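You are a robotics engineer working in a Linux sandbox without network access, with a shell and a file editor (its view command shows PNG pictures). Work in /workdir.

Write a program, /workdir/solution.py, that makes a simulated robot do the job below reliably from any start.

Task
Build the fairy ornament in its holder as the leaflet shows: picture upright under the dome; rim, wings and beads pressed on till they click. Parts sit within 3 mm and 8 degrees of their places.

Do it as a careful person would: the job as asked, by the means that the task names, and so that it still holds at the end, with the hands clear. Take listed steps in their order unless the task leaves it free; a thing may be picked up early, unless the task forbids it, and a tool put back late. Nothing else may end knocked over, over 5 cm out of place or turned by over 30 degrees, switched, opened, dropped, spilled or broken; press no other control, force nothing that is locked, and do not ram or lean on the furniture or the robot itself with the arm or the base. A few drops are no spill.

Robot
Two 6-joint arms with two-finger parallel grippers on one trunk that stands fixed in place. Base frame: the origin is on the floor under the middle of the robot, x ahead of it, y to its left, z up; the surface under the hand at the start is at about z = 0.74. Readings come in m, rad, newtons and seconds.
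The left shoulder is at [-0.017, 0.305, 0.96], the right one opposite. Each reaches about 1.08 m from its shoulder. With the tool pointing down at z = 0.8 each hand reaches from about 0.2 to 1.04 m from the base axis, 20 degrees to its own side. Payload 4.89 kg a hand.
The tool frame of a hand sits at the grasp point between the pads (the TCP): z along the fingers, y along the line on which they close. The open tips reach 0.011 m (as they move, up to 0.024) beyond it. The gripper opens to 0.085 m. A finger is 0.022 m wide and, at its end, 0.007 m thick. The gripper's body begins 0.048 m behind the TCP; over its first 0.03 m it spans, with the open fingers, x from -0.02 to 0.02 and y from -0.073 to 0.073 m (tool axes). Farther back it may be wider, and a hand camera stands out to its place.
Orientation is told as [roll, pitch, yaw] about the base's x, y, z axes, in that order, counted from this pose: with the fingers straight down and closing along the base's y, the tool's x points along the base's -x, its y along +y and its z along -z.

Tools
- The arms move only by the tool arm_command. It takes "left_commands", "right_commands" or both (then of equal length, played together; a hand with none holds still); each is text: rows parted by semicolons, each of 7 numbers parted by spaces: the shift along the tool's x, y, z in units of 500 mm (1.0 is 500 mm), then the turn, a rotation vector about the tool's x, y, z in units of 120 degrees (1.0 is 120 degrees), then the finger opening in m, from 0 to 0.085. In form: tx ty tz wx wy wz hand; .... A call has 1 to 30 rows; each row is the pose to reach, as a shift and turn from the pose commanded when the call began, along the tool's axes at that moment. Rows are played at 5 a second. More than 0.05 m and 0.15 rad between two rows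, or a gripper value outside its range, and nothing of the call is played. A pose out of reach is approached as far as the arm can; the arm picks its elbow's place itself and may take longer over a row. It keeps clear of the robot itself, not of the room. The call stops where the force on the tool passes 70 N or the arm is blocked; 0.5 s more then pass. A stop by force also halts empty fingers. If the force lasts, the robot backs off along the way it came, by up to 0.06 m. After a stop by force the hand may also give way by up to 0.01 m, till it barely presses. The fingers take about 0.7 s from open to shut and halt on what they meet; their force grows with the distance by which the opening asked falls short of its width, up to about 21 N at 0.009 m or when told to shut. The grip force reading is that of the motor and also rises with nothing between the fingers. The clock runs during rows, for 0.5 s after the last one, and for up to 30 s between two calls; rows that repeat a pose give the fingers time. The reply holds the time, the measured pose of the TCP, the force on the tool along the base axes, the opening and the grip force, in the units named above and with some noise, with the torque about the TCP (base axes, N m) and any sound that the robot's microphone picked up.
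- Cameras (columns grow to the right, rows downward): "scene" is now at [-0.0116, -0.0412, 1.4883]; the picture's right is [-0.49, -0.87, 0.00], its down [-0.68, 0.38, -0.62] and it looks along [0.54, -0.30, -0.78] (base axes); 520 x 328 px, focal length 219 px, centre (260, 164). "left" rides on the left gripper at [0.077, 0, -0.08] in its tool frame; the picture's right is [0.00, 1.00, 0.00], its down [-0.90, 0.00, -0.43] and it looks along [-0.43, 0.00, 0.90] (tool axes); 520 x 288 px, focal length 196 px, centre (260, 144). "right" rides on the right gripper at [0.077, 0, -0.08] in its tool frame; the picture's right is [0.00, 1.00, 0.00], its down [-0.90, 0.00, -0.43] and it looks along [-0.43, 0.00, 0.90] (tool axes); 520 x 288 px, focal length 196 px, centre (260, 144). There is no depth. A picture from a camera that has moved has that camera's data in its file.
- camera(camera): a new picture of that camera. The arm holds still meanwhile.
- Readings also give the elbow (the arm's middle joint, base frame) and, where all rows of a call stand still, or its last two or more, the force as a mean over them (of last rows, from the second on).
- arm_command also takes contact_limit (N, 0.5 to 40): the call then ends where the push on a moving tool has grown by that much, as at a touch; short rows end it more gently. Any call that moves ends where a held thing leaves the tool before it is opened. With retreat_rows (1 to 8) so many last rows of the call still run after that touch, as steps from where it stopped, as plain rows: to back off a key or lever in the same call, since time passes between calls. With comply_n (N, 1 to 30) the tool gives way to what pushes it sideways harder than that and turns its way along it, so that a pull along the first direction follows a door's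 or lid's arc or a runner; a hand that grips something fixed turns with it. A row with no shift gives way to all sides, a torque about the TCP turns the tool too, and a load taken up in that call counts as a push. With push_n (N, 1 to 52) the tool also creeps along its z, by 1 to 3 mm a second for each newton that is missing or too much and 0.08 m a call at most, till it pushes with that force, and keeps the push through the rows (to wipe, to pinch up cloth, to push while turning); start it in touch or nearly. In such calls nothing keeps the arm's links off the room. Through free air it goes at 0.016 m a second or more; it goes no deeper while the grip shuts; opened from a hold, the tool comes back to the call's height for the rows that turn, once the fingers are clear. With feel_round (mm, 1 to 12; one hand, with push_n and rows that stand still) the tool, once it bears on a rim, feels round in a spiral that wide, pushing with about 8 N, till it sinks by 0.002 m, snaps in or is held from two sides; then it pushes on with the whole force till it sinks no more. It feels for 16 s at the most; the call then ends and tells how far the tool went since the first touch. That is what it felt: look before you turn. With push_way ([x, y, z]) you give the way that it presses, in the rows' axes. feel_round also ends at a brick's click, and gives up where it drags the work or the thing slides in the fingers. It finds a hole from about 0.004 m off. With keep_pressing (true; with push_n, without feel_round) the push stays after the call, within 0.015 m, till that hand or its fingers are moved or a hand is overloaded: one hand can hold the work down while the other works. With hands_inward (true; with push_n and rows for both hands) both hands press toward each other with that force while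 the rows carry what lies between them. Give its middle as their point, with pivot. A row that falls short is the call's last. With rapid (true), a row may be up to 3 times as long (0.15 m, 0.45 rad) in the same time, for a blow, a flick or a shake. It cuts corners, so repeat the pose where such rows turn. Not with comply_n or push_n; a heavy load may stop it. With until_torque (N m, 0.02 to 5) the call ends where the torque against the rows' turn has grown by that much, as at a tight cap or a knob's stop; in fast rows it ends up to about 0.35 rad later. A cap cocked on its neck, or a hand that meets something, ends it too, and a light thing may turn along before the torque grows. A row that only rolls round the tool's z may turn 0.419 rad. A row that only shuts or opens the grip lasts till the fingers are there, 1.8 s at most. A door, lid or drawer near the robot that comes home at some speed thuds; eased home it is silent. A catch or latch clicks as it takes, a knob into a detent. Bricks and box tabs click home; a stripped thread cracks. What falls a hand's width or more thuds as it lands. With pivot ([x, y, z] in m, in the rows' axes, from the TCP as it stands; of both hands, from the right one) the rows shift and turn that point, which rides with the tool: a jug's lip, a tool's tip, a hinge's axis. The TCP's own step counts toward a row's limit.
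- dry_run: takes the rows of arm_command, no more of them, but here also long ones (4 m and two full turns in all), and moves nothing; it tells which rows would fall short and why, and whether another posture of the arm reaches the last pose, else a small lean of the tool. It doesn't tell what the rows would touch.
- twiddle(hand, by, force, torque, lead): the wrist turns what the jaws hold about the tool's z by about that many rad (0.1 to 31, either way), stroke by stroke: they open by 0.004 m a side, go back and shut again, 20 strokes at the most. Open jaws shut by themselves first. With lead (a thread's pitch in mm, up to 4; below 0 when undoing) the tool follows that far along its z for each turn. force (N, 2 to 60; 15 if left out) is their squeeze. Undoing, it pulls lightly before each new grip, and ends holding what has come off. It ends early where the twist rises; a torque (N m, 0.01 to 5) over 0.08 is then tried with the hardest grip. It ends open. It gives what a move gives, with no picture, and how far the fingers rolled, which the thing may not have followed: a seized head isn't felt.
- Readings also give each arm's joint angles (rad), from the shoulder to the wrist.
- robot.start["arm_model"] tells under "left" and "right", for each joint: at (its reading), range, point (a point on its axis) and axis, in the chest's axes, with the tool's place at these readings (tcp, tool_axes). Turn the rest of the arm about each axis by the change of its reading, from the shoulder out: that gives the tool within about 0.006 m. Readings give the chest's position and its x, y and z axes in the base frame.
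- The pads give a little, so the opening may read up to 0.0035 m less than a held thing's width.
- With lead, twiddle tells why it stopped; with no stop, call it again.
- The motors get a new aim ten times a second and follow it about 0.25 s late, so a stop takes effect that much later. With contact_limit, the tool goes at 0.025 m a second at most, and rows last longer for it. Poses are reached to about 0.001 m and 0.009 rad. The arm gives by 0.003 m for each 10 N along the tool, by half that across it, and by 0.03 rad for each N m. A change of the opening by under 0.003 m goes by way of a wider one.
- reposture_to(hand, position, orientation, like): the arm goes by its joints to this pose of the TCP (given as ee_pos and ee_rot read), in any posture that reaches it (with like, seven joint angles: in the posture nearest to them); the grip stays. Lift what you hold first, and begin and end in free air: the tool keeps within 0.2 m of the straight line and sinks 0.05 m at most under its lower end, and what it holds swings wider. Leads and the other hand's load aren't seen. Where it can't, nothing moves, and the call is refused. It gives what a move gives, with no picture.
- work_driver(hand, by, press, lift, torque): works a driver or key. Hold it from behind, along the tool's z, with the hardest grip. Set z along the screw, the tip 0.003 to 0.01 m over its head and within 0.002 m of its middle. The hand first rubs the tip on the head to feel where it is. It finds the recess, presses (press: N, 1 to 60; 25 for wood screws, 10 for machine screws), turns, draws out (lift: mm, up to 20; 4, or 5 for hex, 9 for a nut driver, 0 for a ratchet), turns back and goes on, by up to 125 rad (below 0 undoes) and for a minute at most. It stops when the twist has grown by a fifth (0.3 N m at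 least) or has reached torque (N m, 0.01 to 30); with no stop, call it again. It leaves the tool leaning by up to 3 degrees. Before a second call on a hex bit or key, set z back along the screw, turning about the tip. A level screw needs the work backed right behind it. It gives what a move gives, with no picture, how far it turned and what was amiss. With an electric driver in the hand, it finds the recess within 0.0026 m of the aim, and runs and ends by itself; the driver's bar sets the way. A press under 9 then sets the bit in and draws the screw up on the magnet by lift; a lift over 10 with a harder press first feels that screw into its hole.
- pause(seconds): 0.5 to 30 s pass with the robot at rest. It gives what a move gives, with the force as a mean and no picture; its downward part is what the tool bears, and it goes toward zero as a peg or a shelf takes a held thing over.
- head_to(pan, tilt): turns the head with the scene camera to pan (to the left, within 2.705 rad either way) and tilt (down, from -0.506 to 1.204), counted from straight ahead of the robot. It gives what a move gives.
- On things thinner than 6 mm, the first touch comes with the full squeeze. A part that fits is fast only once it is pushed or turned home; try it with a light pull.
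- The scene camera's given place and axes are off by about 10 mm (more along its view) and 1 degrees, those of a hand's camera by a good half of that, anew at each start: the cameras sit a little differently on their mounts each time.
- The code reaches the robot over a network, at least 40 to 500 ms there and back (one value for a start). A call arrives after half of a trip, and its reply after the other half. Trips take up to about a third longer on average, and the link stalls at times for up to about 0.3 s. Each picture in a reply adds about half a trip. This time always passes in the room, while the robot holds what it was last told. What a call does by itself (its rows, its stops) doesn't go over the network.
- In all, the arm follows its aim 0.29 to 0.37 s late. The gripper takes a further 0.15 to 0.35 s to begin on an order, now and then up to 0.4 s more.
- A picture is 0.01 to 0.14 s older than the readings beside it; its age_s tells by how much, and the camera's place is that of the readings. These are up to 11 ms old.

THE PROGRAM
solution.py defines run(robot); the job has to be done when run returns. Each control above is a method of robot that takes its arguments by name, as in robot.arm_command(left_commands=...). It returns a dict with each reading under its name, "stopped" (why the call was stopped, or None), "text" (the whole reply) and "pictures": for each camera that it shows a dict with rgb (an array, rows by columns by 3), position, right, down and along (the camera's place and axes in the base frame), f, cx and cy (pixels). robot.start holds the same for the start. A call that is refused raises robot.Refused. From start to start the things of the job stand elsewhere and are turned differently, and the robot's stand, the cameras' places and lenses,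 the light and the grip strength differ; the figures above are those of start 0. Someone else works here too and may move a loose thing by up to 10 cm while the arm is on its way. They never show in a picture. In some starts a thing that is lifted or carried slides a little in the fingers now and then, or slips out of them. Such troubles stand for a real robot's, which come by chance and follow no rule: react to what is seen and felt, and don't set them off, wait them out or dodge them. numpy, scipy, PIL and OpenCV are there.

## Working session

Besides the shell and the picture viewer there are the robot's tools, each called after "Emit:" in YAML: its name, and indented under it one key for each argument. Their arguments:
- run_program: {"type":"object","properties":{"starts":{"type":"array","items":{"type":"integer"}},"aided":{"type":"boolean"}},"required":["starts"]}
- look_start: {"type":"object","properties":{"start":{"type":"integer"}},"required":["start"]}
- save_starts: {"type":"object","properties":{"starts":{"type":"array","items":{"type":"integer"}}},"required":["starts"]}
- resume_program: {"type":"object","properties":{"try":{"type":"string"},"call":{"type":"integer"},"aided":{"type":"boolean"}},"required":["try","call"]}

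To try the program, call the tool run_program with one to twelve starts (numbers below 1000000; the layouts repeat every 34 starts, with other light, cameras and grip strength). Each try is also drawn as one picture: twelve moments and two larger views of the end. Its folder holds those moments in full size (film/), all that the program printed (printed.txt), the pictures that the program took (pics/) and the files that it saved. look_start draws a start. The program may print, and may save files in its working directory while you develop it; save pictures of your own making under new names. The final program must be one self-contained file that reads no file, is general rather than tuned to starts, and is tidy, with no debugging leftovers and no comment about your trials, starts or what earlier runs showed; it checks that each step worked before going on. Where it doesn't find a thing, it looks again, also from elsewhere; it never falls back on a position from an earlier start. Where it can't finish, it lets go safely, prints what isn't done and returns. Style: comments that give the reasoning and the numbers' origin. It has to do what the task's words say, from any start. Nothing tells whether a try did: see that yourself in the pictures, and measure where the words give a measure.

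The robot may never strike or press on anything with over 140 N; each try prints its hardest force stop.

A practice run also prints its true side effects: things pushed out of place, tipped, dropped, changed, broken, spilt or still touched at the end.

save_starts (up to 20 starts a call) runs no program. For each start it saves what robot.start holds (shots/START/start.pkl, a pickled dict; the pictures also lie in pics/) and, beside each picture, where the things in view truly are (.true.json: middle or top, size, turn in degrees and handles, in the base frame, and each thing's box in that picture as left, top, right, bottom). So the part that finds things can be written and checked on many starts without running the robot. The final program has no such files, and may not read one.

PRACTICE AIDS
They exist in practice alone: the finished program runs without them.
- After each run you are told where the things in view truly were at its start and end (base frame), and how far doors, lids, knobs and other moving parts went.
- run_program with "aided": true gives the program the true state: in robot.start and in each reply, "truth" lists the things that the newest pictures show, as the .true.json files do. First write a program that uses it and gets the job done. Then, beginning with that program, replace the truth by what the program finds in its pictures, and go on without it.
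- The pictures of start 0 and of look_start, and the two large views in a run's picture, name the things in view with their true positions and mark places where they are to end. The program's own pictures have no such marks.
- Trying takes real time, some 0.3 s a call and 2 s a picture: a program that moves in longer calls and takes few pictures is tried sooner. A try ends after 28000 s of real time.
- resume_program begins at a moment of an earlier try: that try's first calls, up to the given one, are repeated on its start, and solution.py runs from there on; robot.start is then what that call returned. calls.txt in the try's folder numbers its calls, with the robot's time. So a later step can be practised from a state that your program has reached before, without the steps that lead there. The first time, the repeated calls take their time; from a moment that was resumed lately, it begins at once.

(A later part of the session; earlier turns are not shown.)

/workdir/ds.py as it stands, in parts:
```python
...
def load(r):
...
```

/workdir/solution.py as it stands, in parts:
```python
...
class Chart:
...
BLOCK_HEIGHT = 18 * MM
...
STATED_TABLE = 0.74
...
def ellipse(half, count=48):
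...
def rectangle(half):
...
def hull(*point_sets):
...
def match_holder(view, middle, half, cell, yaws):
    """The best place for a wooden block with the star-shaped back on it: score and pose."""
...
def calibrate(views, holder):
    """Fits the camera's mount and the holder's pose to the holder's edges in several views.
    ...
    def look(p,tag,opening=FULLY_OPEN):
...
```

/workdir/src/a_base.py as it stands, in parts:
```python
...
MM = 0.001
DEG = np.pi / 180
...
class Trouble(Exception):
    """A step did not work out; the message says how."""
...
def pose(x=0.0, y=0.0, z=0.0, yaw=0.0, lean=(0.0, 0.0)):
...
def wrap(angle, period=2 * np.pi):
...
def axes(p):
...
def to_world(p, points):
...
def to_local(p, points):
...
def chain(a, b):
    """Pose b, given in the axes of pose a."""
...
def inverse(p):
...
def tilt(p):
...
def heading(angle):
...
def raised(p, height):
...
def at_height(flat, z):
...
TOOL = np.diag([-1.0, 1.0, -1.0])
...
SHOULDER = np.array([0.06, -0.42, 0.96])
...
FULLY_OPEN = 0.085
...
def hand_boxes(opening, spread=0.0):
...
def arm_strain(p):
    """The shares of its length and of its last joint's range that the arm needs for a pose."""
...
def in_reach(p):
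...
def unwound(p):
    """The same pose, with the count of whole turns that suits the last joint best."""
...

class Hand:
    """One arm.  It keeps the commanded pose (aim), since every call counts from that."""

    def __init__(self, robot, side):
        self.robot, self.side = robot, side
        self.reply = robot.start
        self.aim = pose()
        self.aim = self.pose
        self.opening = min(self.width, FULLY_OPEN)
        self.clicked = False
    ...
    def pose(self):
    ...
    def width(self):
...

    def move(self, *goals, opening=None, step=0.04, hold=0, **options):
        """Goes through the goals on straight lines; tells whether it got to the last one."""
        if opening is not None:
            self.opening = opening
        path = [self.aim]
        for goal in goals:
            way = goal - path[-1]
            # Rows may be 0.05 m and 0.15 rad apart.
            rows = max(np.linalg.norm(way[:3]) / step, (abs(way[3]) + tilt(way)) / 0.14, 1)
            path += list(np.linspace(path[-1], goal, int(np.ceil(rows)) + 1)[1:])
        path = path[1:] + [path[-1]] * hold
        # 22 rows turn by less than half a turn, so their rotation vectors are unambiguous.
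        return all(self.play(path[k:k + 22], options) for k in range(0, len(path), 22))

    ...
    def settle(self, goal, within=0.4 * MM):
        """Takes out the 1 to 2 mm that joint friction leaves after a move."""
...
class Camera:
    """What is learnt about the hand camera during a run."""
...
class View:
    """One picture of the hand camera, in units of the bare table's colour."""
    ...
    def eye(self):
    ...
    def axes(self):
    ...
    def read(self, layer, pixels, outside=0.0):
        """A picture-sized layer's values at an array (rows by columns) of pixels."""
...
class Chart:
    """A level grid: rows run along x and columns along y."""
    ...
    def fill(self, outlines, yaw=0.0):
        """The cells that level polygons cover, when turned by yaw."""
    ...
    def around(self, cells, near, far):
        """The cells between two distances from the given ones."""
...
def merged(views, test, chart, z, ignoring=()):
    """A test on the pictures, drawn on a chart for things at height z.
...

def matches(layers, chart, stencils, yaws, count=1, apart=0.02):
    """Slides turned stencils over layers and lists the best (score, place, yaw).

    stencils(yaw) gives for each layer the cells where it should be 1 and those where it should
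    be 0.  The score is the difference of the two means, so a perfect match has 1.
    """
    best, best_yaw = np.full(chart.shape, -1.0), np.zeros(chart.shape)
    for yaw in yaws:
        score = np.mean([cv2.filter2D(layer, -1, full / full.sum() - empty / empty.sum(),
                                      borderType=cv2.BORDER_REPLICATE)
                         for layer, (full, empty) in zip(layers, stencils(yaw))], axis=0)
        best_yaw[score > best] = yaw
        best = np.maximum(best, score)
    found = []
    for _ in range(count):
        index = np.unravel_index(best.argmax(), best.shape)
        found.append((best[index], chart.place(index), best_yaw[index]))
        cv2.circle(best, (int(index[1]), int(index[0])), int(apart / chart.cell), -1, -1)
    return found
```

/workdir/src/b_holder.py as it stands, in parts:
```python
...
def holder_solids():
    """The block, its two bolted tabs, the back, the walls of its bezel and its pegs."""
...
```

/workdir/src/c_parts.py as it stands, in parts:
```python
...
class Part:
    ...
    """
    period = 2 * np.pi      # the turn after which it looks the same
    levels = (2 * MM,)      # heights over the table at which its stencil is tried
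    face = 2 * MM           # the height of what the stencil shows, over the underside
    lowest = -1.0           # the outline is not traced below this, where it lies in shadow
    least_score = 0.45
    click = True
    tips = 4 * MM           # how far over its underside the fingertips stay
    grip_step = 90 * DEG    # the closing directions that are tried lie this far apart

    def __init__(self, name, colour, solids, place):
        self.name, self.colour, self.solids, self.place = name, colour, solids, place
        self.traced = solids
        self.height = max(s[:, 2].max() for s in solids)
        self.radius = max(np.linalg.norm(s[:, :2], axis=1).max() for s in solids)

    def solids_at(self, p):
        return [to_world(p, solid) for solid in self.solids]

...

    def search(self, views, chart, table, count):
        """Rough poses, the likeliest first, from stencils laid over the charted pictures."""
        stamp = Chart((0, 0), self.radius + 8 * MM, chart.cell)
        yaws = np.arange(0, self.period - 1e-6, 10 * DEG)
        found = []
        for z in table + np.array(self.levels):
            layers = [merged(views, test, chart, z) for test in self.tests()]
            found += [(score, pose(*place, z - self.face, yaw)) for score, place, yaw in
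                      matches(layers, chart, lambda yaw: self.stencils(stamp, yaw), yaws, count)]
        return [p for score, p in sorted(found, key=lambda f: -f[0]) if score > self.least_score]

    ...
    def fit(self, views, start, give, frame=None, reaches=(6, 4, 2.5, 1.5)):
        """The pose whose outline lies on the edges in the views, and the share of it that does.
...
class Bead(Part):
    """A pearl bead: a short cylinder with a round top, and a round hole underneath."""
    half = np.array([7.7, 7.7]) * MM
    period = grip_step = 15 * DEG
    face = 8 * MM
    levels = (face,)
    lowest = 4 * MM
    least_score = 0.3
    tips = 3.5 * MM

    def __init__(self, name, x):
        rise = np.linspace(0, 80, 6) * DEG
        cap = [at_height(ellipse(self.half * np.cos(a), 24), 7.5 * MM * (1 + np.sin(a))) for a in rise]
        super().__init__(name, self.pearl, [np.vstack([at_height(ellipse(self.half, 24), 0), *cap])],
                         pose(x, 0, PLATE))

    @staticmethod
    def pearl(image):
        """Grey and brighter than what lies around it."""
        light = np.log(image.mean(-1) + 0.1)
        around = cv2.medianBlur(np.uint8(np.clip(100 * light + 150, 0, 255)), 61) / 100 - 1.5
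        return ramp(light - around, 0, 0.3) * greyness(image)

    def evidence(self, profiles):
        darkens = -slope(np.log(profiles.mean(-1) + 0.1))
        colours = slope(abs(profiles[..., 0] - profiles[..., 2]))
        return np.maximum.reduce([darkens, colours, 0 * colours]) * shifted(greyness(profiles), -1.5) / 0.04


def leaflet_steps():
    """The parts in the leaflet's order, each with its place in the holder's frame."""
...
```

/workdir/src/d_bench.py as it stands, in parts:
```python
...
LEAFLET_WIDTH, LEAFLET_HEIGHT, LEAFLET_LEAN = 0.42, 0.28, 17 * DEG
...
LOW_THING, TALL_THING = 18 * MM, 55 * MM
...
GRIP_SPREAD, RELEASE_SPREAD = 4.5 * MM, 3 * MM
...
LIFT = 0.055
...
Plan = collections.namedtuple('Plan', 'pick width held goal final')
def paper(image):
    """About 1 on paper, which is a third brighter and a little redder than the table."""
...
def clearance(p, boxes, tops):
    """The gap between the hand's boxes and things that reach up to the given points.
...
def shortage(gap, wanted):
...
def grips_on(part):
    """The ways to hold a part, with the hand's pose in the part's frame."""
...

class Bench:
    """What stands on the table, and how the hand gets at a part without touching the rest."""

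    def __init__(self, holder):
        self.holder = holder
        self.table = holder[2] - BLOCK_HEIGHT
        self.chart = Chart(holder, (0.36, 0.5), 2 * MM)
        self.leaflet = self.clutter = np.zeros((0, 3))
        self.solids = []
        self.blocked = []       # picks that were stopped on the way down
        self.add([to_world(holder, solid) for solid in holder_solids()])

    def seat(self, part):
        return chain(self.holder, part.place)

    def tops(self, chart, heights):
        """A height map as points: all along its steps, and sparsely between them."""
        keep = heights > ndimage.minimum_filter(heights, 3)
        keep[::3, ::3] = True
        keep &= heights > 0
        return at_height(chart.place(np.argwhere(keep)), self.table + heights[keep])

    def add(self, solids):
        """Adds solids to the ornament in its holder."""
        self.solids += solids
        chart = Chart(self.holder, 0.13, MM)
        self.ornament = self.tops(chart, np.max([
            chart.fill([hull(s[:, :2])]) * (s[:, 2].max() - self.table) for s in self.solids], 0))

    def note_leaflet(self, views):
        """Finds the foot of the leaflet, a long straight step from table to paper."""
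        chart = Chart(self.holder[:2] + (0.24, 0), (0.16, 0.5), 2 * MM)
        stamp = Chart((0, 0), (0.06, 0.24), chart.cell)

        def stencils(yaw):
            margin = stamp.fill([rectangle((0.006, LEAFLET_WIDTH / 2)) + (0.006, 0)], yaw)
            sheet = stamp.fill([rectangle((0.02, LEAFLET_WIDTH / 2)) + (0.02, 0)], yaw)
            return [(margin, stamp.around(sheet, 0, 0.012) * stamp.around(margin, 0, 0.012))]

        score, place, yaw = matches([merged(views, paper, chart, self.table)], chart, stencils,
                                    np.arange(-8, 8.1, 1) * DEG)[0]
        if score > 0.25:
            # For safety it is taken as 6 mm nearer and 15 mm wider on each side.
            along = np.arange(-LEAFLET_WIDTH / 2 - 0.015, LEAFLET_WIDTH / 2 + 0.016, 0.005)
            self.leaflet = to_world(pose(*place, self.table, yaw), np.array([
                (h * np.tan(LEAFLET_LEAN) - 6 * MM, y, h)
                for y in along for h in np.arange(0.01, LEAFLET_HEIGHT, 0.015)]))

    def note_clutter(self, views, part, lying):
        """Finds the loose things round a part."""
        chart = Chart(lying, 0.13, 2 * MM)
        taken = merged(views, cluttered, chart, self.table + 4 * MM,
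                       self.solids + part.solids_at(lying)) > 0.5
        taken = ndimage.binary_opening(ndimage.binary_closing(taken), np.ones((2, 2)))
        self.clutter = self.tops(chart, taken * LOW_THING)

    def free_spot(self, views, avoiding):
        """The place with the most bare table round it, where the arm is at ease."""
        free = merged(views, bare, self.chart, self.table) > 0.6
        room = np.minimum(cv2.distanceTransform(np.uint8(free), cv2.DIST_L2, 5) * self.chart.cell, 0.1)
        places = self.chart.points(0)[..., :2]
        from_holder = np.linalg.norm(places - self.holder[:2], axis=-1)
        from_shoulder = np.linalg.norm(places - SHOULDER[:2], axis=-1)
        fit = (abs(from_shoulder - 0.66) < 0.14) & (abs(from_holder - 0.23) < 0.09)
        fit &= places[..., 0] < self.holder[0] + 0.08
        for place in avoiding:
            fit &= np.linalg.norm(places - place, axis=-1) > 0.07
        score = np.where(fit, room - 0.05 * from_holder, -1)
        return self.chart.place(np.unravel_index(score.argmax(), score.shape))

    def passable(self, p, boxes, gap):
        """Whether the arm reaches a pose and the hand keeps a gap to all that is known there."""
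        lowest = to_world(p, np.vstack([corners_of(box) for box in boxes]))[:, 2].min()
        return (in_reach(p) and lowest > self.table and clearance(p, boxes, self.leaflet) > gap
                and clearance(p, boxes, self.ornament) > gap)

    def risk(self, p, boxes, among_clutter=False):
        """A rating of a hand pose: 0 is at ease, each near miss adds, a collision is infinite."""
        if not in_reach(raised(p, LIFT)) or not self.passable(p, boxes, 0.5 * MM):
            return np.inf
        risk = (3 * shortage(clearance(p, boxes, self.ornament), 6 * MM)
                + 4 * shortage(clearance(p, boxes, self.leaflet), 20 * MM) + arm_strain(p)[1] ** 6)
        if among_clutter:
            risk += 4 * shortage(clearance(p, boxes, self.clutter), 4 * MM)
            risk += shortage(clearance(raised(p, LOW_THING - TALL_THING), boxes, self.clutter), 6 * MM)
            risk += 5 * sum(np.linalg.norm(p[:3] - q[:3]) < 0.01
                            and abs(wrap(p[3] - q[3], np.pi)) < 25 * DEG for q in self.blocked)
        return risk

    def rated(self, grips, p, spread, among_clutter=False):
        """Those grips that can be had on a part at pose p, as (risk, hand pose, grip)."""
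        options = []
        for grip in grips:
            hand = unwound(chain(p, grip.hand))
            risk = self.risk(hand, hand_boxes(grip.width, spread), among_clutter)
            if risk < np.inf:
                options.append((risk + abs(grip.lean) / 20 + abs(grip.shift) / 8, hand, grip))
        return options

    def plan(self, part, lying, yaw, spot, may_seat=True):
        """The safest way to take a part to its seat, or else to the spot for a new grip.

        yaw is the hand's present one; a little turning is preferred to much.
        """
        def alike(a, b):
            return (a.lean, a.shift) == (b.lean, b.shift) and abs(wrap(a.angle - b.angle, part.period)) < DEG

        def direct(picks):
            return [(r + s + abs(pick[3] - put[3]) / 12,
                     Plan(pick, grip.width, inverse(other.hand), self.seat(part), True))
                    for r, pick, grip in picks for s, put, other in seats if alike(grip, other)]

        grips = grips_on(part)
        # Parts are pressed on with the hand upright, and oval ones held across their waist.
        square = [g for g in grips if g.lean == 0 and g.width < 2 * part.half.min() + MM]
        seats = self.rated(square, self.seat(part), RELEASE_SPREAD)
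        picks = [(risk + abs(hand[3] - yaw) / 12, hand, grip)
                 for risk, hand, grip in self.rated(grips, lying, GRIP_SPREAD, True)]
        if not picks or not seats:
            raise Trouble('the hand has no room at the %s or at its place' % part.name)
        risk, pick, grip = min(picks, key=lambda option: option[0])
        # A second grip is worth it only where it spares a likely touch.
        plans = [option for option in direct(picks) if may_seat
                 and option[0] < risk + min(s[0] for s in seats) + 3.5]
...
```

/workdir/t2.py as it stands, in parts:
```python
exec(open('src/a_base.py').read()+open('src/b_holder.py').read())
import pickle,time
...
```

```bash
cd /workdir && python3 - <<'E'
a=open('src/a_base.py').read()
a=a.replace('''def matches(layers, chart, stencils, yaws, count=1, apart=0.02):
    """Slides turned stencils over layers and lists the best (score, place, yaw).
''','''def matches(layers, chart, stencils, yaws, count=1, allowed=True):
    """Slides turned stencils over layers and lists the best (score, place, yaw), 20 mm apart.
''')
a=a.replace('''    found = []
    for _ in range(count):
''','''    best, found = np.where(allowed, best, -1.0), []
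    for _ in range(count):
''').replace("int(apart / chart.cell)","int(0.02 / chart.cell)")
a=a.replace('''    def move(self, *goals, opening=None, step=0.04, hold=0, **options):
        """Goes through the goals on straight lines; tells whether it got to the last one."""
        if opening is not None:
            self.opening = opening
        path = [self.aim]
        for goal in goals:
            way = goal - path[-1]
            # Rows may be 0.05 m and 0.15 rad apart.
            rows = max(np.linalg.norm(way[:3]) / step, (abs(way[3]) + tilt(way)) / 0.14, 1)
            path += list(np.linspace(path[-1], goal, int(np.ceil(rows)) + 1)[1:])
        path = path[1:] + [path[-1]] * hold
''','''    def move(self, *goals, opening=None, step=0.04, hold=0, **options):
        """Goes through the goals on straight lines; tells whether it got to the last one."""
        if opening is not None:
            self.opening = opening
        path = rows_through([self.aim, *goals], step) or [self.aim]
        path += [path[-1]] * hold
''')
a=a.replace('''class Hand:
''','''def rows_through(poses, step):
    """Poses along straight lines, close enough for the rows of a call (0.05 m and 0.15 rad)."""
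    path = []
    for start, goal in zip(poses, poses[1:]):
        way = goal - start
        rows = max(np.linalg.norm(way[:3]) / step, (abs(way[3]) + tilt(way)) / 0.14)
        path += list(np.linspace(start, goal, int(np.ceil(rows)) + 1)[1:])
    return path


class Hand:
''')
open('src/a_base.py','w').write(a)

c=open('src/c_parts.py').read()
c=c.replace("def search(self, views, chart, table, count):","def search(self, views, chart, table, count, allowed):")
c=c.replace('''            found += [(score, pose(*place, z - self.face, yaw)) for score, place, yaw in
                      matches(layers, chart, lambda yaw: self.stencils(stamp, yaw), yaws, count)]
''','''            best = matches(layers, chart, lambda yaw: self.stencils(stamp, yaw), yaws, count, allowed)
            found += [(score, pose(*place, z - self.face, yaw)) for score, place, yaw in best]
''')
c=c.replace('''    grip_step = 90 * DEG    # the closing directions that are tried lie this far apart
''','''    grip_step = 90 * DEG    # the closing directions that are tried lie this far apart
    tilts = 0.2             # how far it may be found leaning on something
''')
c=c.replace('''    tips = 3.5 * MM
''','''    tips = 3.5 * MM
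    tilts = 0.001           # its round outline hardly shows a lean
''')
open('src/c_parts.py','w').write(c)

d=open('src/d_bench.py').read()
i=d.index('class Bench:')
d=d[:i]+'''class Bench:
    """What stands on the table, and how the hand gets at a part without touching the rest."""

    def __init__(self, holder):
        self.holder = holder
        self.table = holder[2] - BLOCK_HEIGHT
        self.chart = Chart(holder[:2] + (-0.02, 0), (0.34, 0.5), 2 * MM)
        self.foot = None        # the pose of the leaflet's lower edge
        self.leaflet = self.low_things = self.tall_things = np.zeros((0, 3))
        self.blocked = []       # picks that were stopped on the way down
        self.solids = []
        self.add([to_world(holder, solid) for solid in holder_solids()])

    def seat(self, part):
        return chain(self.holder, part.place)

    def tops(self, chart, heights):
        """A height map as points: all along its steps, and sparsely between them."""
        keep = heights > ndimage.minimum_filter(heights, 3)
        keep[::4, ::4] = True
        keep &= heights > 0
        return at_height(chart.place(np.argwhere(keep)), self.table + heights[keep])

    def add(self, solids):
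        """Adds solids to the ornament in its holder."""
        self.solids += solids
        chart = Chart(self.holder, 0.13, MM)
        self.ornament = self.tops(chart, np.max([
            chart.fill([hull(s[:, :2])]) * (s[:, 2].max() - self.table) for s in self.solids], 0))

    def note_leaflet(self, views):
        """Finds the foot of the leaflet, a long straight step from table to paper."""
        chart = Chart(self.holder[:2] + (0.24, 0), (0.16, 0.5), 2 * MM)
        stamp = Chart((0, 0), (0.06, 0.24), chart.cell)

        def stencils(yaw):
            margin = stamp.fill([rectangle((0.006, LEAFLET_WIDTH / 2)) + (0.006, 0)], yaw)
            sheet = stamp.fill([rectangle((0.02, LEAFLET_WIDTH / 2)) + (0.02, 0)], yaw)
            return [(margin, stamp.around(sheet, 0, 0.012) * stamp.around(margin, 0, 0.012))]

        score, place, yaw = matches([merged(views, paper, chart, self.table)], chart, stencils,
                                    np.arange(-8, 8.1, 1) * DEG)[0]
        if score > 0.25:
            # For safety it is taken as 6 mm nearer and 15 mm wider on each side.
            self.foot = pose(*place, self.table, yaw)
            along = np.arange(-LEAFLET_WIDTH / 2 - 0.015, LEAFLET_WIDTH / 2 + 0.016, 0.005)
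            self.leaflet = to_world(self.foot, np.array([
                (h * np.tan(LEAFLET_LEAN) - 6 * MM, y, h)
                for y in along for h in np.arange(0.01, LEAFLET_HEIGHT, 0.015)]))

    def note_clutter(self, views, part, lying):
        """Finds the loose things round a part."""
        chart = Chart(lying, 0.13, 2 * MM)
        taken = merged(views, cluttered, chart, self.table + 4 * MM,
                       self.solids + part.solids_at(lying)) > 0.5
        taken = ndimage.binary_opening(ndimage.binary_closing(taken), np.ones((2, 2)))
        self.tall_things = self.tops(chart, taken * TALL_THING)
        # What shows round a raised part is what it lies on, and that stays below the fingertips.
        self.low_things = self.tops(chart, taken * LOW_THING * (lying[2] < self.table + 3 * MM))

    def search(self, part, views, chart, count):
        """Rough poses of a part, leaving out the leaflet's drawings and what only looks like it."""
        allowed = np.ones(chart.shape, bool)
        if self.foot is not None:
            behind, along, _ = np.moveaxis(to_local(self.foot, chart.points(0)), -1, 0)
            allowed &= (behind < -4 * MM) | (abs(along) > LEAFLET_WIDTH / 2 + behind)
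        if isinstance(part, Bead):
            # Pegs, bolts and the beads that are on already are all round and bright.
            allowed &= merged(views, lambda image: np.ones(image.shape[:2]), chart,
                              self.table + part.face, self.solids) > 0.7
        return part.search(views, chart, self.table, count, allowed)

    def overhangs(self, part, other, lying):
        """Whether a part, once in its place, would be over another or over the room to grip it."""
        cover = hull(*[s[:, :2] for s in part.solids_at(self.seat(part))]).astype(np.float32)
        needed = np.vstack([s[:, :2] for s in other.solids_at(lying)]
                           + [lying[:2] + ellipse(other.half.max() + 10 * MM, 16)])
        return any(cv2.pointPolygonTest(cover, tuple(point), True) > -6 * MM for point in needed)

    def free_spot(self, views, avoiding):
        """The place with the most bare table round it, where the arm is at ease."""
        places = self.chart.points(0)[..., :2]
        free = merged(views, bare, self.chart, self.table) > 0.6
        for place in avoiding:
            free &= np.linalg.norm(places - place[:2], axis=-1) > 0.02
        room = cv2.distanceTransform(np.uint8(free), cv2.DIST_L2, 5) * self.chart.cell
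        from_holder = np.linalg.norm(places - self.holder[:2], axis=-1)
        from_shoulder = np.linalg.norm(places - SHOULDER[:2], axis=-1)
        handy = ((abs(from_shoulder - 0.66) < 0.14) & (abs(from_holder - 0.24) < 0.07)
                 & (places[..., 0] < self.holder[0] + 0.08))
        score = np.where(handy, np.minimum(room, 0.1) - 0.05 * from_holder, -1)
        return self.chart.place(np.unravel_index(score.argmax(), score.shape))

    def gaps(self, p, boxes):
        """The hand's gaps to the ornament and to the leaflet; none where it can't get at all."""
        turn = axes(p)[2]
        lowest = p[2] + np.minimum(boxes[:, 0] * turn, boxes[:, 1] * turn).sum(1).min()
        if lowest < self.table or not in_reach(p):
            return -1.0, -1.0
        return clearance(p, boxes, self.ornament), clearance(p, boxes, self.leaflet)

    def risk(self, p, boxes, among_clutter):
        """A rating of a hand pose: 0 is at ease, each near miss adds, a collision is infinite."""
        ornament, leaflet = self.gaps(p, boxes)
        if min(ornament, leaflet) < 0.5 * MM or not in_reach(raised(p, LIFT)):
            return np.inf
        risk = 3 * shortage(ornament, 6 * MM) + 4 * shortage(leaflet, 15 * MM) + arm_strain(p)[1] ** 6
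        if among_clutter:
            risk += 4 * shortage(clearance(p, boxes, self.low_things), 4 * MM)
            risk += shortage(clearance(p, boxes, self.tall_things), 6 * MM)
            risk += 5 * sum(np.linalg.norm(p[:3] - q[:3]) < 0.01
                            and abs(wrap(p[3] - q[3], np.pi)) < 25 * DEG for q in self.blocked)
        return risk

    def rated(self, grips, p, spread, among_clutter=False):
        """Those grips that can be had on a part at pose p, as (risk, hand pose, grip)."""
        options = []
        for grip in grips:
            hand = unwound(chain(p, grip.hand))
            risk = self.risk(hand, hand_boxes(grip.width, spread), among_clutter)
            if risk < np.inf:
                options.append((risk + abs(grip.lean) / 12 + abs(grip.shift) / 8, hand, grip))
        return options

    def plan(self, part, lying, spot, may_seat):
        """The safest way to take a part to its seat, or else to a free spot for a new grip.

        spot is a function, since a free spot is seldom needed.
        """
        def alike(a, b):
            return a.shift == b.shift and abs(wrap(a.angle - b.angle, part.period)) < DEG

        def direct(picks):
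            return [(r + s + (abs(pick[3]) + abs(pick[3] - put[3])) / 12,
                     Plan(pick, grip.width, inverse(other.hand), self.seat(part), True))
                    for r, pick, grip in picks for s, put, other in seats if alike(grip, other)]

        def best(options):
            return min(options, key=lambda option: option[0], default=(np.inf, None, None))

        grips = grips_on(part)
        # Parts are pressed on with the hand upright, and oval ones held across their waist.
        square = [g for g in grips if g.lean == 0 and g.width < 2 * part.half.min() + MM]
        seats = self.rated(square, self.seat(part), RELEASE_SPREAD)
        if not seats:
            raise Trouble("the hand has no room at the %s's place" % part.name)
        straight = best(direct(self.rated(square, lying, GRIP_SPREAD, True)) if may_seat else [])
        # Laying it aside is worth the second grip only where that spares a likely touch.
        worth = straight[0] - best(seats)[0] - 3.5
        if worth < 0:
            return straight[1]
        risk, pick, grip = best(self.rated(grips, lying, GRIP_SPREAD, True))
        if pick is None:
            raise Trouble('the hand has no room at the %s' % part.name)
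        if worth < risk:
            return straight[1]
        plans, place = [], spot()
        for turn in np.arange(0, 6.28, 30 * DEG):
            aside = pose(*place, self.table, lying[3] + turn)
            onward = best(direct(self.rated([g for g in square if g.shift == 0], aside, GRIP_SPREAD)))
            plans += [(r + onward[0] + abs(pick[3] - put[3]) / 6,
                       Plan(pick, grip.width, inverse(grip.hand), aside, False))
                      for r, put, _ in self.rated([grip], aside, GRIP_SPREAD)]
        if not plans:
            raise Trouble('there is no place to lay the %s down for a new grip' % part.name)
        return best(plans)[1]
'''
open('src/d_bench.py','w').write(d)
E
cat > src/e_job.py <<'E'

# ---------------------------------------------------------------------------------- the job

# Heights of the grasp point over the table: for the survey, and for all travel (a held part
# then passes 56 mm over the table, which clears the ornament and the kit next to it).
SURVEY_HEIGHT, TRAVEL_HEIGHT = 0.14, 0.085
# The hand waits this far over a grip or a seat for its last look.
HOVER = 0.035
# The bezel's walls and the pegs are at most 10 mm high, so from here on a part may touch them.
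ENTRY = 0.012
TOUCH = 4           # N; the parts click home with less
LEAST_SUPPORT = 0.5     # the share of its outline that has to show for a part to be believed
ATTEMPTS = 8


def distance(a, b):
    return np.linalg.norm(a[:2] - b[:2])


class Job:
    def __init__(self, robot):
        self.robot = robot
        self.hand = Hand(robot, 'right')
        self.camera = Camera()
        self.offsets = []
        self.bench = None
        self.survey_views = []
        self.to_do = leaflet_steps()
        self.lying = {}         # where each loose part was last seen
        self.load = None        # the part in the fingers, and its pose in the hand's axes

    # ---- moving and looking

    def picture(self):
        picture = self.robot.camera(camera='right')['pictures']['right']
        view = View(picture, self.hand.width, self.camera)
        self.offsets.append(view.place - self.hand.pose[:3])
        self.camera.bias = np.median(self.offsets, 0)
        return view

    def boxes(self, opening):
        """The hand, together with a box round what it holds."""
        if self.load is None:
            return hand_boxes(opening)
        points = np.vstack(self.load[0].solids_at(self.load[1]))
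        return np.vstack([hand_boxes(self.hand.width), [[points.min(0), points.max(0)]]])

    def go(self, *goals, **options):
        if not self.hand.move(*goals, **options):
            self.check_load()
            raise Trouble('the arm was stopped on its way')

    def check_load(self):
        if self.load is not None and self.hand.width < self.load[0].half.min():
            part, self.load = self.load[0], None
            self.lying[part] = pose(*self.hand.pose[:2], self.bench.table)
            raise Trouble('the %s slipped out of the fingers' % part.name)

    def travel(self, goal, opening=None):
        """Up, across and down; near the leaflet the hand first draws back to have room to turn."""
        height = self.bench.table + TRAVEL_HEIGHT
        up, over = (raised(p, max(0, height - p[2])) for p in (self.hand.aim, goal))
        boxes = self.boxes(max(self.hand.width, opening or 0))
        ways = [[up, up - pose(back), over - pose(further), over]
                for back, further in itertools.product((0, 0.05, 0.1), repeat=2)]
        gaps = []
        for way in ways:
            gaps.append(min([self.bench.gaps(p, boxes)[1] for p in rows_through(way, 0.02)], default=1))
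            if gaps[-1] > 0.01:
                break
        self.go(*ways[np.argmax(gaps)], goal, opening=opening, hold=2)
        self.check_load()

    def look_from(self, p):
        """A picture from a pose, or from as much nearer the robot as reach and leaflet demand."""
        toward = SHOULDER[:2] - p[:2]
        for _ in range(80):
            if min(self.bench.gaps(p, hand_boxes(FULLY_OPEN))) > 0.012:
                break
            p = p + pose(*(0.005 * toward / np.linalg.norm(toward)))
        self.travel(p, FULLY_OPEN)
        return self.picture()

    def look_at(self, place):
        """A steep picture of a place, a little from the side for depth along with the next one."""
        aside = 0.03 * np.sign(self.bench.holder[1] - place[1])
        return self.look_from(pose(place[0] + 0.04, place[1] + aside, self.bench.table + TRAVEL_HEIGHT))

    # ---- getting to know the bench

    def park_left_arm(self):
        """It isn't needed, so it waits high up on its own side, out of the right arm's way."""
        left = Hand(self.robot, 'left')
        left.move(pose(*left.aim[:2], 1.09), pose(0.42, 0.48, 1.09))

    def find_holder(self):
        """Looks over the right arm's part of the table from 0.3 m up till the holder shows."""
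        for x, y in ((0.58, -0.35), (0.68, -0.2), (0.68, -0.55), (0.45, -0.1)):
            self.go(pose(x, y, STATED_TABLE + 0.3), opening=FULLY_OPEN, hold=2)
            view = self.picture()
            score, holder = match_holder(view, (x + 0.12, y), 0.35, 3 * MM, np.arange(-90, 90, 10) * DEG)
            if score > 0.4:
                self.bench = Bench(holder)
                self.bench.note_leaflet([view])
                return [view]
        raise Trouble("the holder isn't to be seen")

    def measure_holder(self, views):
        """Pictures from all round tell the camera's true mount from the holder's true pose."""
        holder = self.bench.holder
        close = []
        # The hand's yaw and lean (degrees), how far it stands past the holder and how high (m).
        for yaw, lean, past, height in ((0, 0, 0.03, 0.1), (0, -20, 0, 0.075), (90, 25, 0.05, 0.055),
                                        (90, -20, 0, 0.075), (0, 0, 0.03, 0.06),
                                        (-90, 25, 0.05, 0.055), (-90, -20, 0, 0.075)):
            close.append(self.look_from(pose(*(holder[:2] + past * heading(yaw * DEG)), holder[2] + height,
                                             yaw * DEG, lean * DEG * heading((yaw + 90) * DEG))))
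            if len(close) == 1:
                holder = match_holder(close[0], holder, 0.14, MM, holder[3] + np.arange(-10, 11, 2) * DEG)[1]
        holder, miss = calibrate(close, holder)
        if miss > 0.35:
            # The back looks nearly the same from its other end, but fits half as well.
            holder, miss = min((calibrate(close, holder + pose(yaw=turn)) for turn in (np.pi, 0)),
                               key=lambda fit: fit[1])
            holder, miss = calibrate(close, holder)
        self.bench = Bench(holder)
        self.bench.note_leaflet(views + close)
        self.survey()
        # The survey's pictures from far to the side pin down the holder's yaw.
        holder, miss = calibrate(close + [v for v in self.survey_views
                                          if abs(v.eye[0] - holder[0]) < 0.2], holder)
        if miss > 0.6:
            raise Trouble("the holder doesn't match its model")
        self.bench = Bench(holder)
        self.bench.note_leaflet(self.survey_views)

    def survey(self, shift=(0, 0)):
        """Nine pictures that cover the table round the holder."""
        middle, z = self.bench.holder[:2] + shift, self.bench.table + SURVEY_HEIGHT
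        self.survey_views = [self.look_from(pose(*(middle + (x, y)), z))
                             for row, x in enumerate((0.115, -0.05, -0.22))
                             for y in (-0.3, -0.03, 0.24)[::(-1) ** row]]

    def candidates(self, part):
        return self.bench.search(part, self.survey_views, self.bench.chart, 5)

    def note_parts(self):
        for part in self.to_do:
            for found in self.candidates(part):
                if not any(type(other) is type(part) and distance(found, p) < 0.015
                           for other, p in self.lying.items()):
                    self.lying[part] = found
                    break

    # ---- finding a part

    def guesses(self, part):
        """Where to look for a part: where it was last seen, then what new surveys suggest."""
        if part in self.lying:
            yield self.lying[part]
        for shift in ((0, 0), (-0.07, -0.1), (-0.03, 0.1)):
            self.survey(shift)
            yield from self.candidates(part)[:5]

    def find(self, part):
        """A close picture of the part, and its pose in it."""
        give = np.array([0.01, 0.01, 0.004, 0.5, part.tilts, part.tilts])
        for guess in self.guesses(part):
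            for _ in range(3):
                view = self.look_at(guess)
                # Someone may have moved it by 10 cm.
                rough = self.bench.search(part, [view], Chart(guess, 0.13, 1.5 * MM), 3)[:4]
                fits = [part.fit([view], p, give) for p in rough]
                found, support = max(fits, key=lambda f: f[1] - 2 * distance(f[0], guess), default=(None, 0))
                if support < LEAST_SUPPORT:
                    break
                if distance(found, guess) < 0.03:
                    self.lying[part] = found
                    return view, found
                guess = found
        return None, None

    def measure(self, part, views, rough):
        """The part's pose from two or more pictures, if the newest still shows it there."""
        found, _ = part.fit(views, rough, np.array([0.01, 0.01, 0.01, 0.5, part.tilts, part.tilts]))
        if tilt(found) < 5 * DEG:
            # It lies flat, and most likely on the table or on the rest, whose heights are known.
            for level, within in ((0, 3 * MM), (LOW_THING, 1.5 * MM)):
                if abs(found[2] - self.bench.table - level) < within:
                    found[2] = self.bench.table + level
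            found[4:] = 0
        found, support = part.fit(views[-1:], found, np.array([0.001, 0.001, 1e-5, 0.01, 1e-4, 1e-4]),
                                  reaches=(2.5, 1.5))
        if support < LEAST_SUPPORT - 0.1:
            raise Trouble("the %s isn't where it was a moment ago" % part.name)
        self.lying[part] = found
        return found

    # ---- handling a part

    def free_spot(self, views):
        return self.bench.free_spot(self.survey_views + views, self.lying.values())

    def pick(self, part, view, lying, may_seat):
        """Takes the part up; returns the plan that the grip belongs to."""
        views, hovering = [view], None
        for _ in range(4):
            self.bench.note_clutter(self.survey_views + views, part, lying)
            plan = self.bench.plan(part, lying, lambda: self.free_spot(views), may_seat)
            if hovering is not None and np.linalg.norm((plan.pick - hovering)[3:]) < 35 * DEG:
                break
            hovering = plan.pick
            self.travel(raised(plan.pick, HOVER), plan.width + 2 * GRIP_SPREAD)
            views.append(self.picture())
            lying = self.measure(part, views, lying)
        above = raised(plan.pick, part.height + 4 * MM)
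        self.go(raised(plan.pick, HOVER), opening=plan.width + 2 * GRIP_SPREAD)
        if self.hand.move(above, step=4 * MM, hold=1, contact_limit=TOUCH):
            self.hand.settle(above, 0.7 * MM)
            way = plan.pick - above
            if self.hand.move(self.hand.aim + way, step=2 * MM, hold=1, contact_limit=TOUCH):
                self.hand.settle(plan.pick, 1.2 * MM)
            else:
                self.hand.move(raised(self.hand.aim, 0.5 * MM))
        if self.hand.pose[2] > plan.pick[2] + 2.5 * MM:
            self.bench.blocked.append(plan.pick)
            raise Trouble('the fingers met something beside the %s' % part.name)
        self.hand.grip(0)
        # The pads give, so the opening reads up to 3.5 mm less than the part's width.
        if not -4 * MM < self.hand.width - plan.width < 2.5 * MM:
            self.hand.grip(plan.width + 2 * GRIP_SPREAD)
            raise Trouble("the fingers didn't close on the %s" % part.name)
        held = chain(inverse(self.hand.pose), chain(plan.pick, plan.held))
        held[1] = plan.held[1]      # the fingers have drawn it to their middle
        self.load = part, held
        self.go(raised(self.hand.aim, HOVER), step=0.012)
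        return plan

    def hand_for(self, goal):
        """The hand's pose that brings its load to a pose."""
        return unwound(chain(goal, inverse(self.load[1])))

    def inspect_load(self):
        """Measures how the part sits in the fingers now, since it may have slid."""
        part, held = self.load
        view = self.picture()
        # As a rule it has kept its height and is level, which makes the rest of the fit sharp.
        steady, support = part.fit([view], held, np.array([0.003, 0.0005, 1e-4, 0.1, 0.003, 0.003]), view.hand)
        slid, better = part.fit([view], held, np.array([0.005, 0.0005, 0.005, 0.3, 0.02, part.tilts]),
                                view.hand, (12, 8, 5, 3, 1.5))
        if better > support + 0.1:
            steady, support = slid, better
        if support > LEAST_SUPPORT:
            self.load = part, steady
        return support > LEAST_SUPPORT

    def lower(self, goal):
        """Lowers the load onto a pose till it touches; tells how far above that it has stopped."""
        put = self.hand_for(goal)
        above = raised(put, ENTRY)
        self.go(raised(put, max(ENTRY, self.hand.aim[2] - put[2])))
        if self.hand.move(above, step=4 * MM, hold=1, contact_limit=TOUCH):
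            self.hand.settle(above)
            self.hand.move(raised(self.hand.aim, -ENTRY - 4 * MM), step=MM, hold=1, contact_limit=TOUCH)
        self.check_load()
        return self.hand.pose[2] - put[2]

    def let_go(self):
        self.hand.grip(min(self.hand.width + 2 * RELEASE_SPREAD + MM, FULLY_OPEN))
        self.load = None
        self.hand.move(raised(self.hand.aim, HOVER), step=0.008, hold=2)

    def lay_down(self, goal):
        part = self.load[0]
        self.travel(raised(self.hand_for(goal), HOVER))
        self.inspect_load()
        if abs(self.lower(goal)) > 5 * MM:
            raise Trouble("the %s didn't come down on the bare table" % part.name)
        self.lying[part] = goal
        self.let_go()

    def press_on(self):
        """Brings the load to its seat, and lets go once it is home."""
        part = self.load[0]
        seat = self.bench.seat(part)
        for _ in range(3):
            self.travel(raised(self.hand_for(seat), HOVER))
            # A bead hardly shows against the steel, but it finds its peg by feel.
            if not self.inspect_load() and not isinstance(part, Bead):
                break
            put = self.hand_for(seat)
            if tilt(put) > 12 * DEG or min(self.bench.gaps(put, hand_boxes(self.hand.width))) < -2 * MM:
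                break
            self.hand.clicked = False
            high = self.lower(seat)
            if high > ENTRY + MM:
                continue
            if not self.hand.clicked and (part.click or high > 1.5 * MM):
                self.hand.move(self.hand.aim, hold=2, push_n=8, feel_round=3,
                               push_way=list(-(axes(self.hand.aim) @ TOOL)[2]))
                self.check_load()
                high = self.hand.pose[2] - put[2]
            if self.hand.clicked if part.click else high < 1.5 * MM:
                self.let_go()
                return
        raise Trouble("the %s didn't go home" % part.name)

    def sits_right(self, part):
        """Whether a picture shows the part on its seat."""
        seat = self.bench.seat(part)
        view = self.picture()
        found, support = part.fit([view], seat, np.array([0.003, 0.003, 1e-4, 0.2, 0.003, 0.003]))
        return True

    def recover(self):
        """After a trouble, lays a held part on the table."""
        avoiding = list(self.lying.values())
        while self.load is not None and len(avoiding) < len(self.lying) + 3:
            spot = self.bench.free_spot(self.survey_views, avoiding)
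            avoiding.append(spot)
            try:
                self.lay_down(chain(pose(*spot, self.bench.table), pose(yaw=self.load[1][3])))
            except Trouble as trouble:
                print(trouble)

    def handle(self, part, to_seat):
        """Takes a part to its seat, or only out of the way; tries anew after a trouble."""
        for _ in range(ATTEMPTS):
            try:
                view, lying = self.find(part)
                if view is None:
                    break
                plan = self.pick(part, view, lying, to_seat)
                if plan.final:
                    self.press_on()
                    if self.sits_right(part):
                        return
                    self.lying[part] = self.bench.seat(part)
                    raise Trouble("the %s doesn't sit right" % part.name)
                self.lay_down(plan.goal)
                if not to_seat:
                    return
            except Trouble as trouble:
                print(trouble)
                self.recover()
        raise Trouble('giving up on the %s' % part.name)

    def build(self):
        self.park_left_arm()
        self.measure_holder(self.find_holder())
        self.note_parts()
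        while self.to_do:
            part = self.to_do[0]
            # The wings stand out over the table, so what lies there is moved away first.
            for other in self.to_do[1:]:
                if other in self.lying and self.bench.overhangs(part, other, self.lying[other]):
                    self.handle(other, to_seat=False)
            self.handle(part, to_seat=True)
            self.bench.add(part.solids_at(self.bench.seat(part)))
            self.lying.pop(self.to_do.pop(0))
            print('the %s is in place' % part.name)

    def withdraw(self):
        self.recover()
        self.hand.move(pose(*self.hand.aim[:2], max(self.hand.aim[2], STATED_TABLE + 0.2), self.hand.aim[3]))


def run(robot):
    job = Job(robot)
    try:
        job.build()
    except (Trouble, robot.Refused) as trouble:
        print(trouble)
    job.withdraw()
    if job.to_do:
        print('not done: ' + ', '.join(part.name for part in job.to_do))
E
cat > src/z_dev.py <<'E'


# ---- development tail
import pickle,time,traceback
np.set_printoptions(suppress=True,precision=1,linewidth=200)
LOG=[]; OUT=[]
def say(*a): OUT.append(' '.join(str(x) for x in a))
def show(p): return 'None' if p is None else '(%.1f %.1f %.1f|%.1f|%.1f %.1f)'%(*(p[:3]*1000),*(p[3:]/DEG))
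class Spy:
    def __init__(s,r): s.r=r; s.start=r.start; s.Refused=r.Refused; s.n=0; s.t=0
    def __getattr__(s,name):
        def call(**k):
            o=getattr(s.r,name)(**k); s.n+=1
            LOG.append((name,k,o)); s.t=o.get('t',s.t)
            ex=[l for l in o['text'].split('\n') if not l.startswith(('t:','left','right_','chest','head','right joints'))]
            if name!='camera' and ex: say('    #%d'%s.n,'; '.join('TOUCH' if 'changed by as' in e else e[:170] for e in ex))
            if name=='camera': say('  #%d picture'%s.n)
            return o
        return call
def spy(cls,name,fmt):
    f=getattr(cls,name)
    def g(self,*a,**k):
        t=time.process_time(); r=f(self,*a,**k); say('  ',name,fmt(self,r,*a,**k),'[%.1fs]'%(time.process_time()-t)); return r
    setattr(cls,name,g)
spy(Part,'fit',lambda s,r,v,st,*a,**k:'%s n%d %s -> %s q%.2f'%(s.name,len(v),show(st),show(r[0]),r[1]))
spy(Bench,'plan',lambda s,r,*a:'pick %s w%.0f final %s put %s'%(show(r.pick),r.width*1000,r.final,show(unwound(chain(r.goal,inverse(r.held))))))
spy(Job,'lower',lambda s,r,g:'high %.1f clicked %s w %.1f off %s'%(r*1000,s.hand.clicked,s.hand.width*1000,(s.hand.pose-s.hand_for(g))[:2]*1000))
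spy(Job,'pick',lambda s,r,*a:'held %s w %.1f'%(show(s.load[1]),s.hand.width*1000))
spy(Job,'measure_holder',lambda s,r,*a:'%s mount %s foot %s'%(show(s.bench.holder),s.camera.mount*1000,show(s.bench.foot)))
spy(Job,'note_parts',lambda s,r:' '.join('%s%s'%(p.name[:6],show(q)) for p,q in s.lying.items()))
_print=print
def print(*a):
    say('>>',*a,'t=%.0f'%SPY.t)
    if 'in place' not in str(a[0]): _print('#%d'%SPY.n,*a)
_run=run; _init=Job.__init__
def init(s,r): global JOB; JOB=s; _init(s,r)
Job.__init__=init
def run(robot):
    global SPY
    SPY=Spy(robot)
    try: _run(SPY)
    except Exception: _print(traceback.format_exc()[-900:])
    finally:
        _print('calls',SPY.n,'t',SPY.t,'cpu %.0f'%time.process_time(),'left',len(JOB.to_do))
        open('dev.txt','w').write('\n'.join(OUT)+'\n')
        pickle.dump(dict(start=robot.start,log=LOG,mount=JOB.camera.mount,bias=JOB.camera.bias,white=JOB.camera.white,holder=JOB.bench and JOB.bench.holder),open('log.pkl','wb'))
E
cat > mk.sh <<'E'
#!/bin/bash
cd /workdir; if [ "$1" = final ]; then cat src/[a-e]_*.py > solution.py; else cat src/[a-e]_*.py src/z_dev.py > solution.py; fi; python3 -c "import solution" && (python3 -m pyflakes solution.py 2>/dev/null | head)
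E
chmod +x mk.sh; ./mk.sh
```

```text
(no output)
```

Emit:
run_program:
  starts: [9]
  aided: true

```text
start 9: the program ran to its end; ended at 466 s after 242 calls; force stops 0; side effects: none; picture: runs/010_start9/film.png
truly, at the start (base frame, m): dusted clay oval middle [0.527, -0.265, 0.761], turned -51.0 degrees; glass dome middle [0.666, -0.224, 0.746], turned -64.0 degrees; brass rim middle [0.67, -0.123, 0.747], turned -131.0 degrees; purple wing middle [0.675, -0.59, 0.746], turned 36.0 degrees; pink wing middle [0.731, -0.323, 0.746], turned 130.0 degrees; green wing middle [0.446, -0.366, 0.746], turned 164.0 degrees; yellow wing middle [0.427, -0.626, 0.746], turned 45.0 degrees; pearl bead middle [0.679, -0.517, 0.747], turned -60.0 degrees; pearl bead middle [0.502, -0.487, 0.747], turned -110.0 degrees; pearl bead middle [0.484, -0.533, 0.747], turned -32.0 degrees; picket fence middle [0.55, -0.005, 0.757], turned -85.0 degrees; window wall middle [0.552, 0.095, 0.771], turned -93.0 degrees; picket fence middle [0.61, -0.005, 0.757], turned -94.0 degrees; window wall middle [0.622, 0.095, 0.771], turned -84.0 degrees; signpost middle [0.684, 0.016, 0.765], turned -100.0 degrees; plain wall middle [0.552, 0.19, 0.771], turned -86.0 degrees
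truly, at the end (base frame, m): dusted clay oval middle [0.609, -0.369, 0.764], turned -89.0 degrees; glass dome middle [0.61, -0.37, 0.773], turned -90.0 degrees; brass rim middle [0.61, -0.37, 0.768], turned -90.0 degrees; purple wing middle [0.644, -0.436, 0.767], turned -90.0 degrees; pink wing middle [0.644, -0.304, 0.767], turned -90.0 degrees; green wing middle [0.576, -0.426, 0.767], turned -89.0 degrees; yellow wing middle [0.576, -0.315, 0.767], turned -91.0 degrees; pearl bead middle [0.657, -0.37, 0.768], turned -60.0 degrees; pearl bead middle [0.563, -0.37, 0.768], turned -128.0 degrees; pearl bead middle [0.541, -0.37, 0.768], turned -33.0 degrees; ornament back middle [0.608, -0.37, 0.764], turned -90.0 degrees; drying rest middle [0.511, -0.232, 0.749], turned -63.0 degrees; leaflet middle [0.912, -0.41, 0.873], turned -90.0 degrees; picket fence middle [0.55, -0.005, 0.757], turned -85.0 degrees; picket fence middle [0.61, -0.005, 0.757], turned -94.0 degrees; signpost middle [0.684, 0.016, 0.765], turned -100.0 degrees
calls 242 t 466.0 cpu 48 left 0
```

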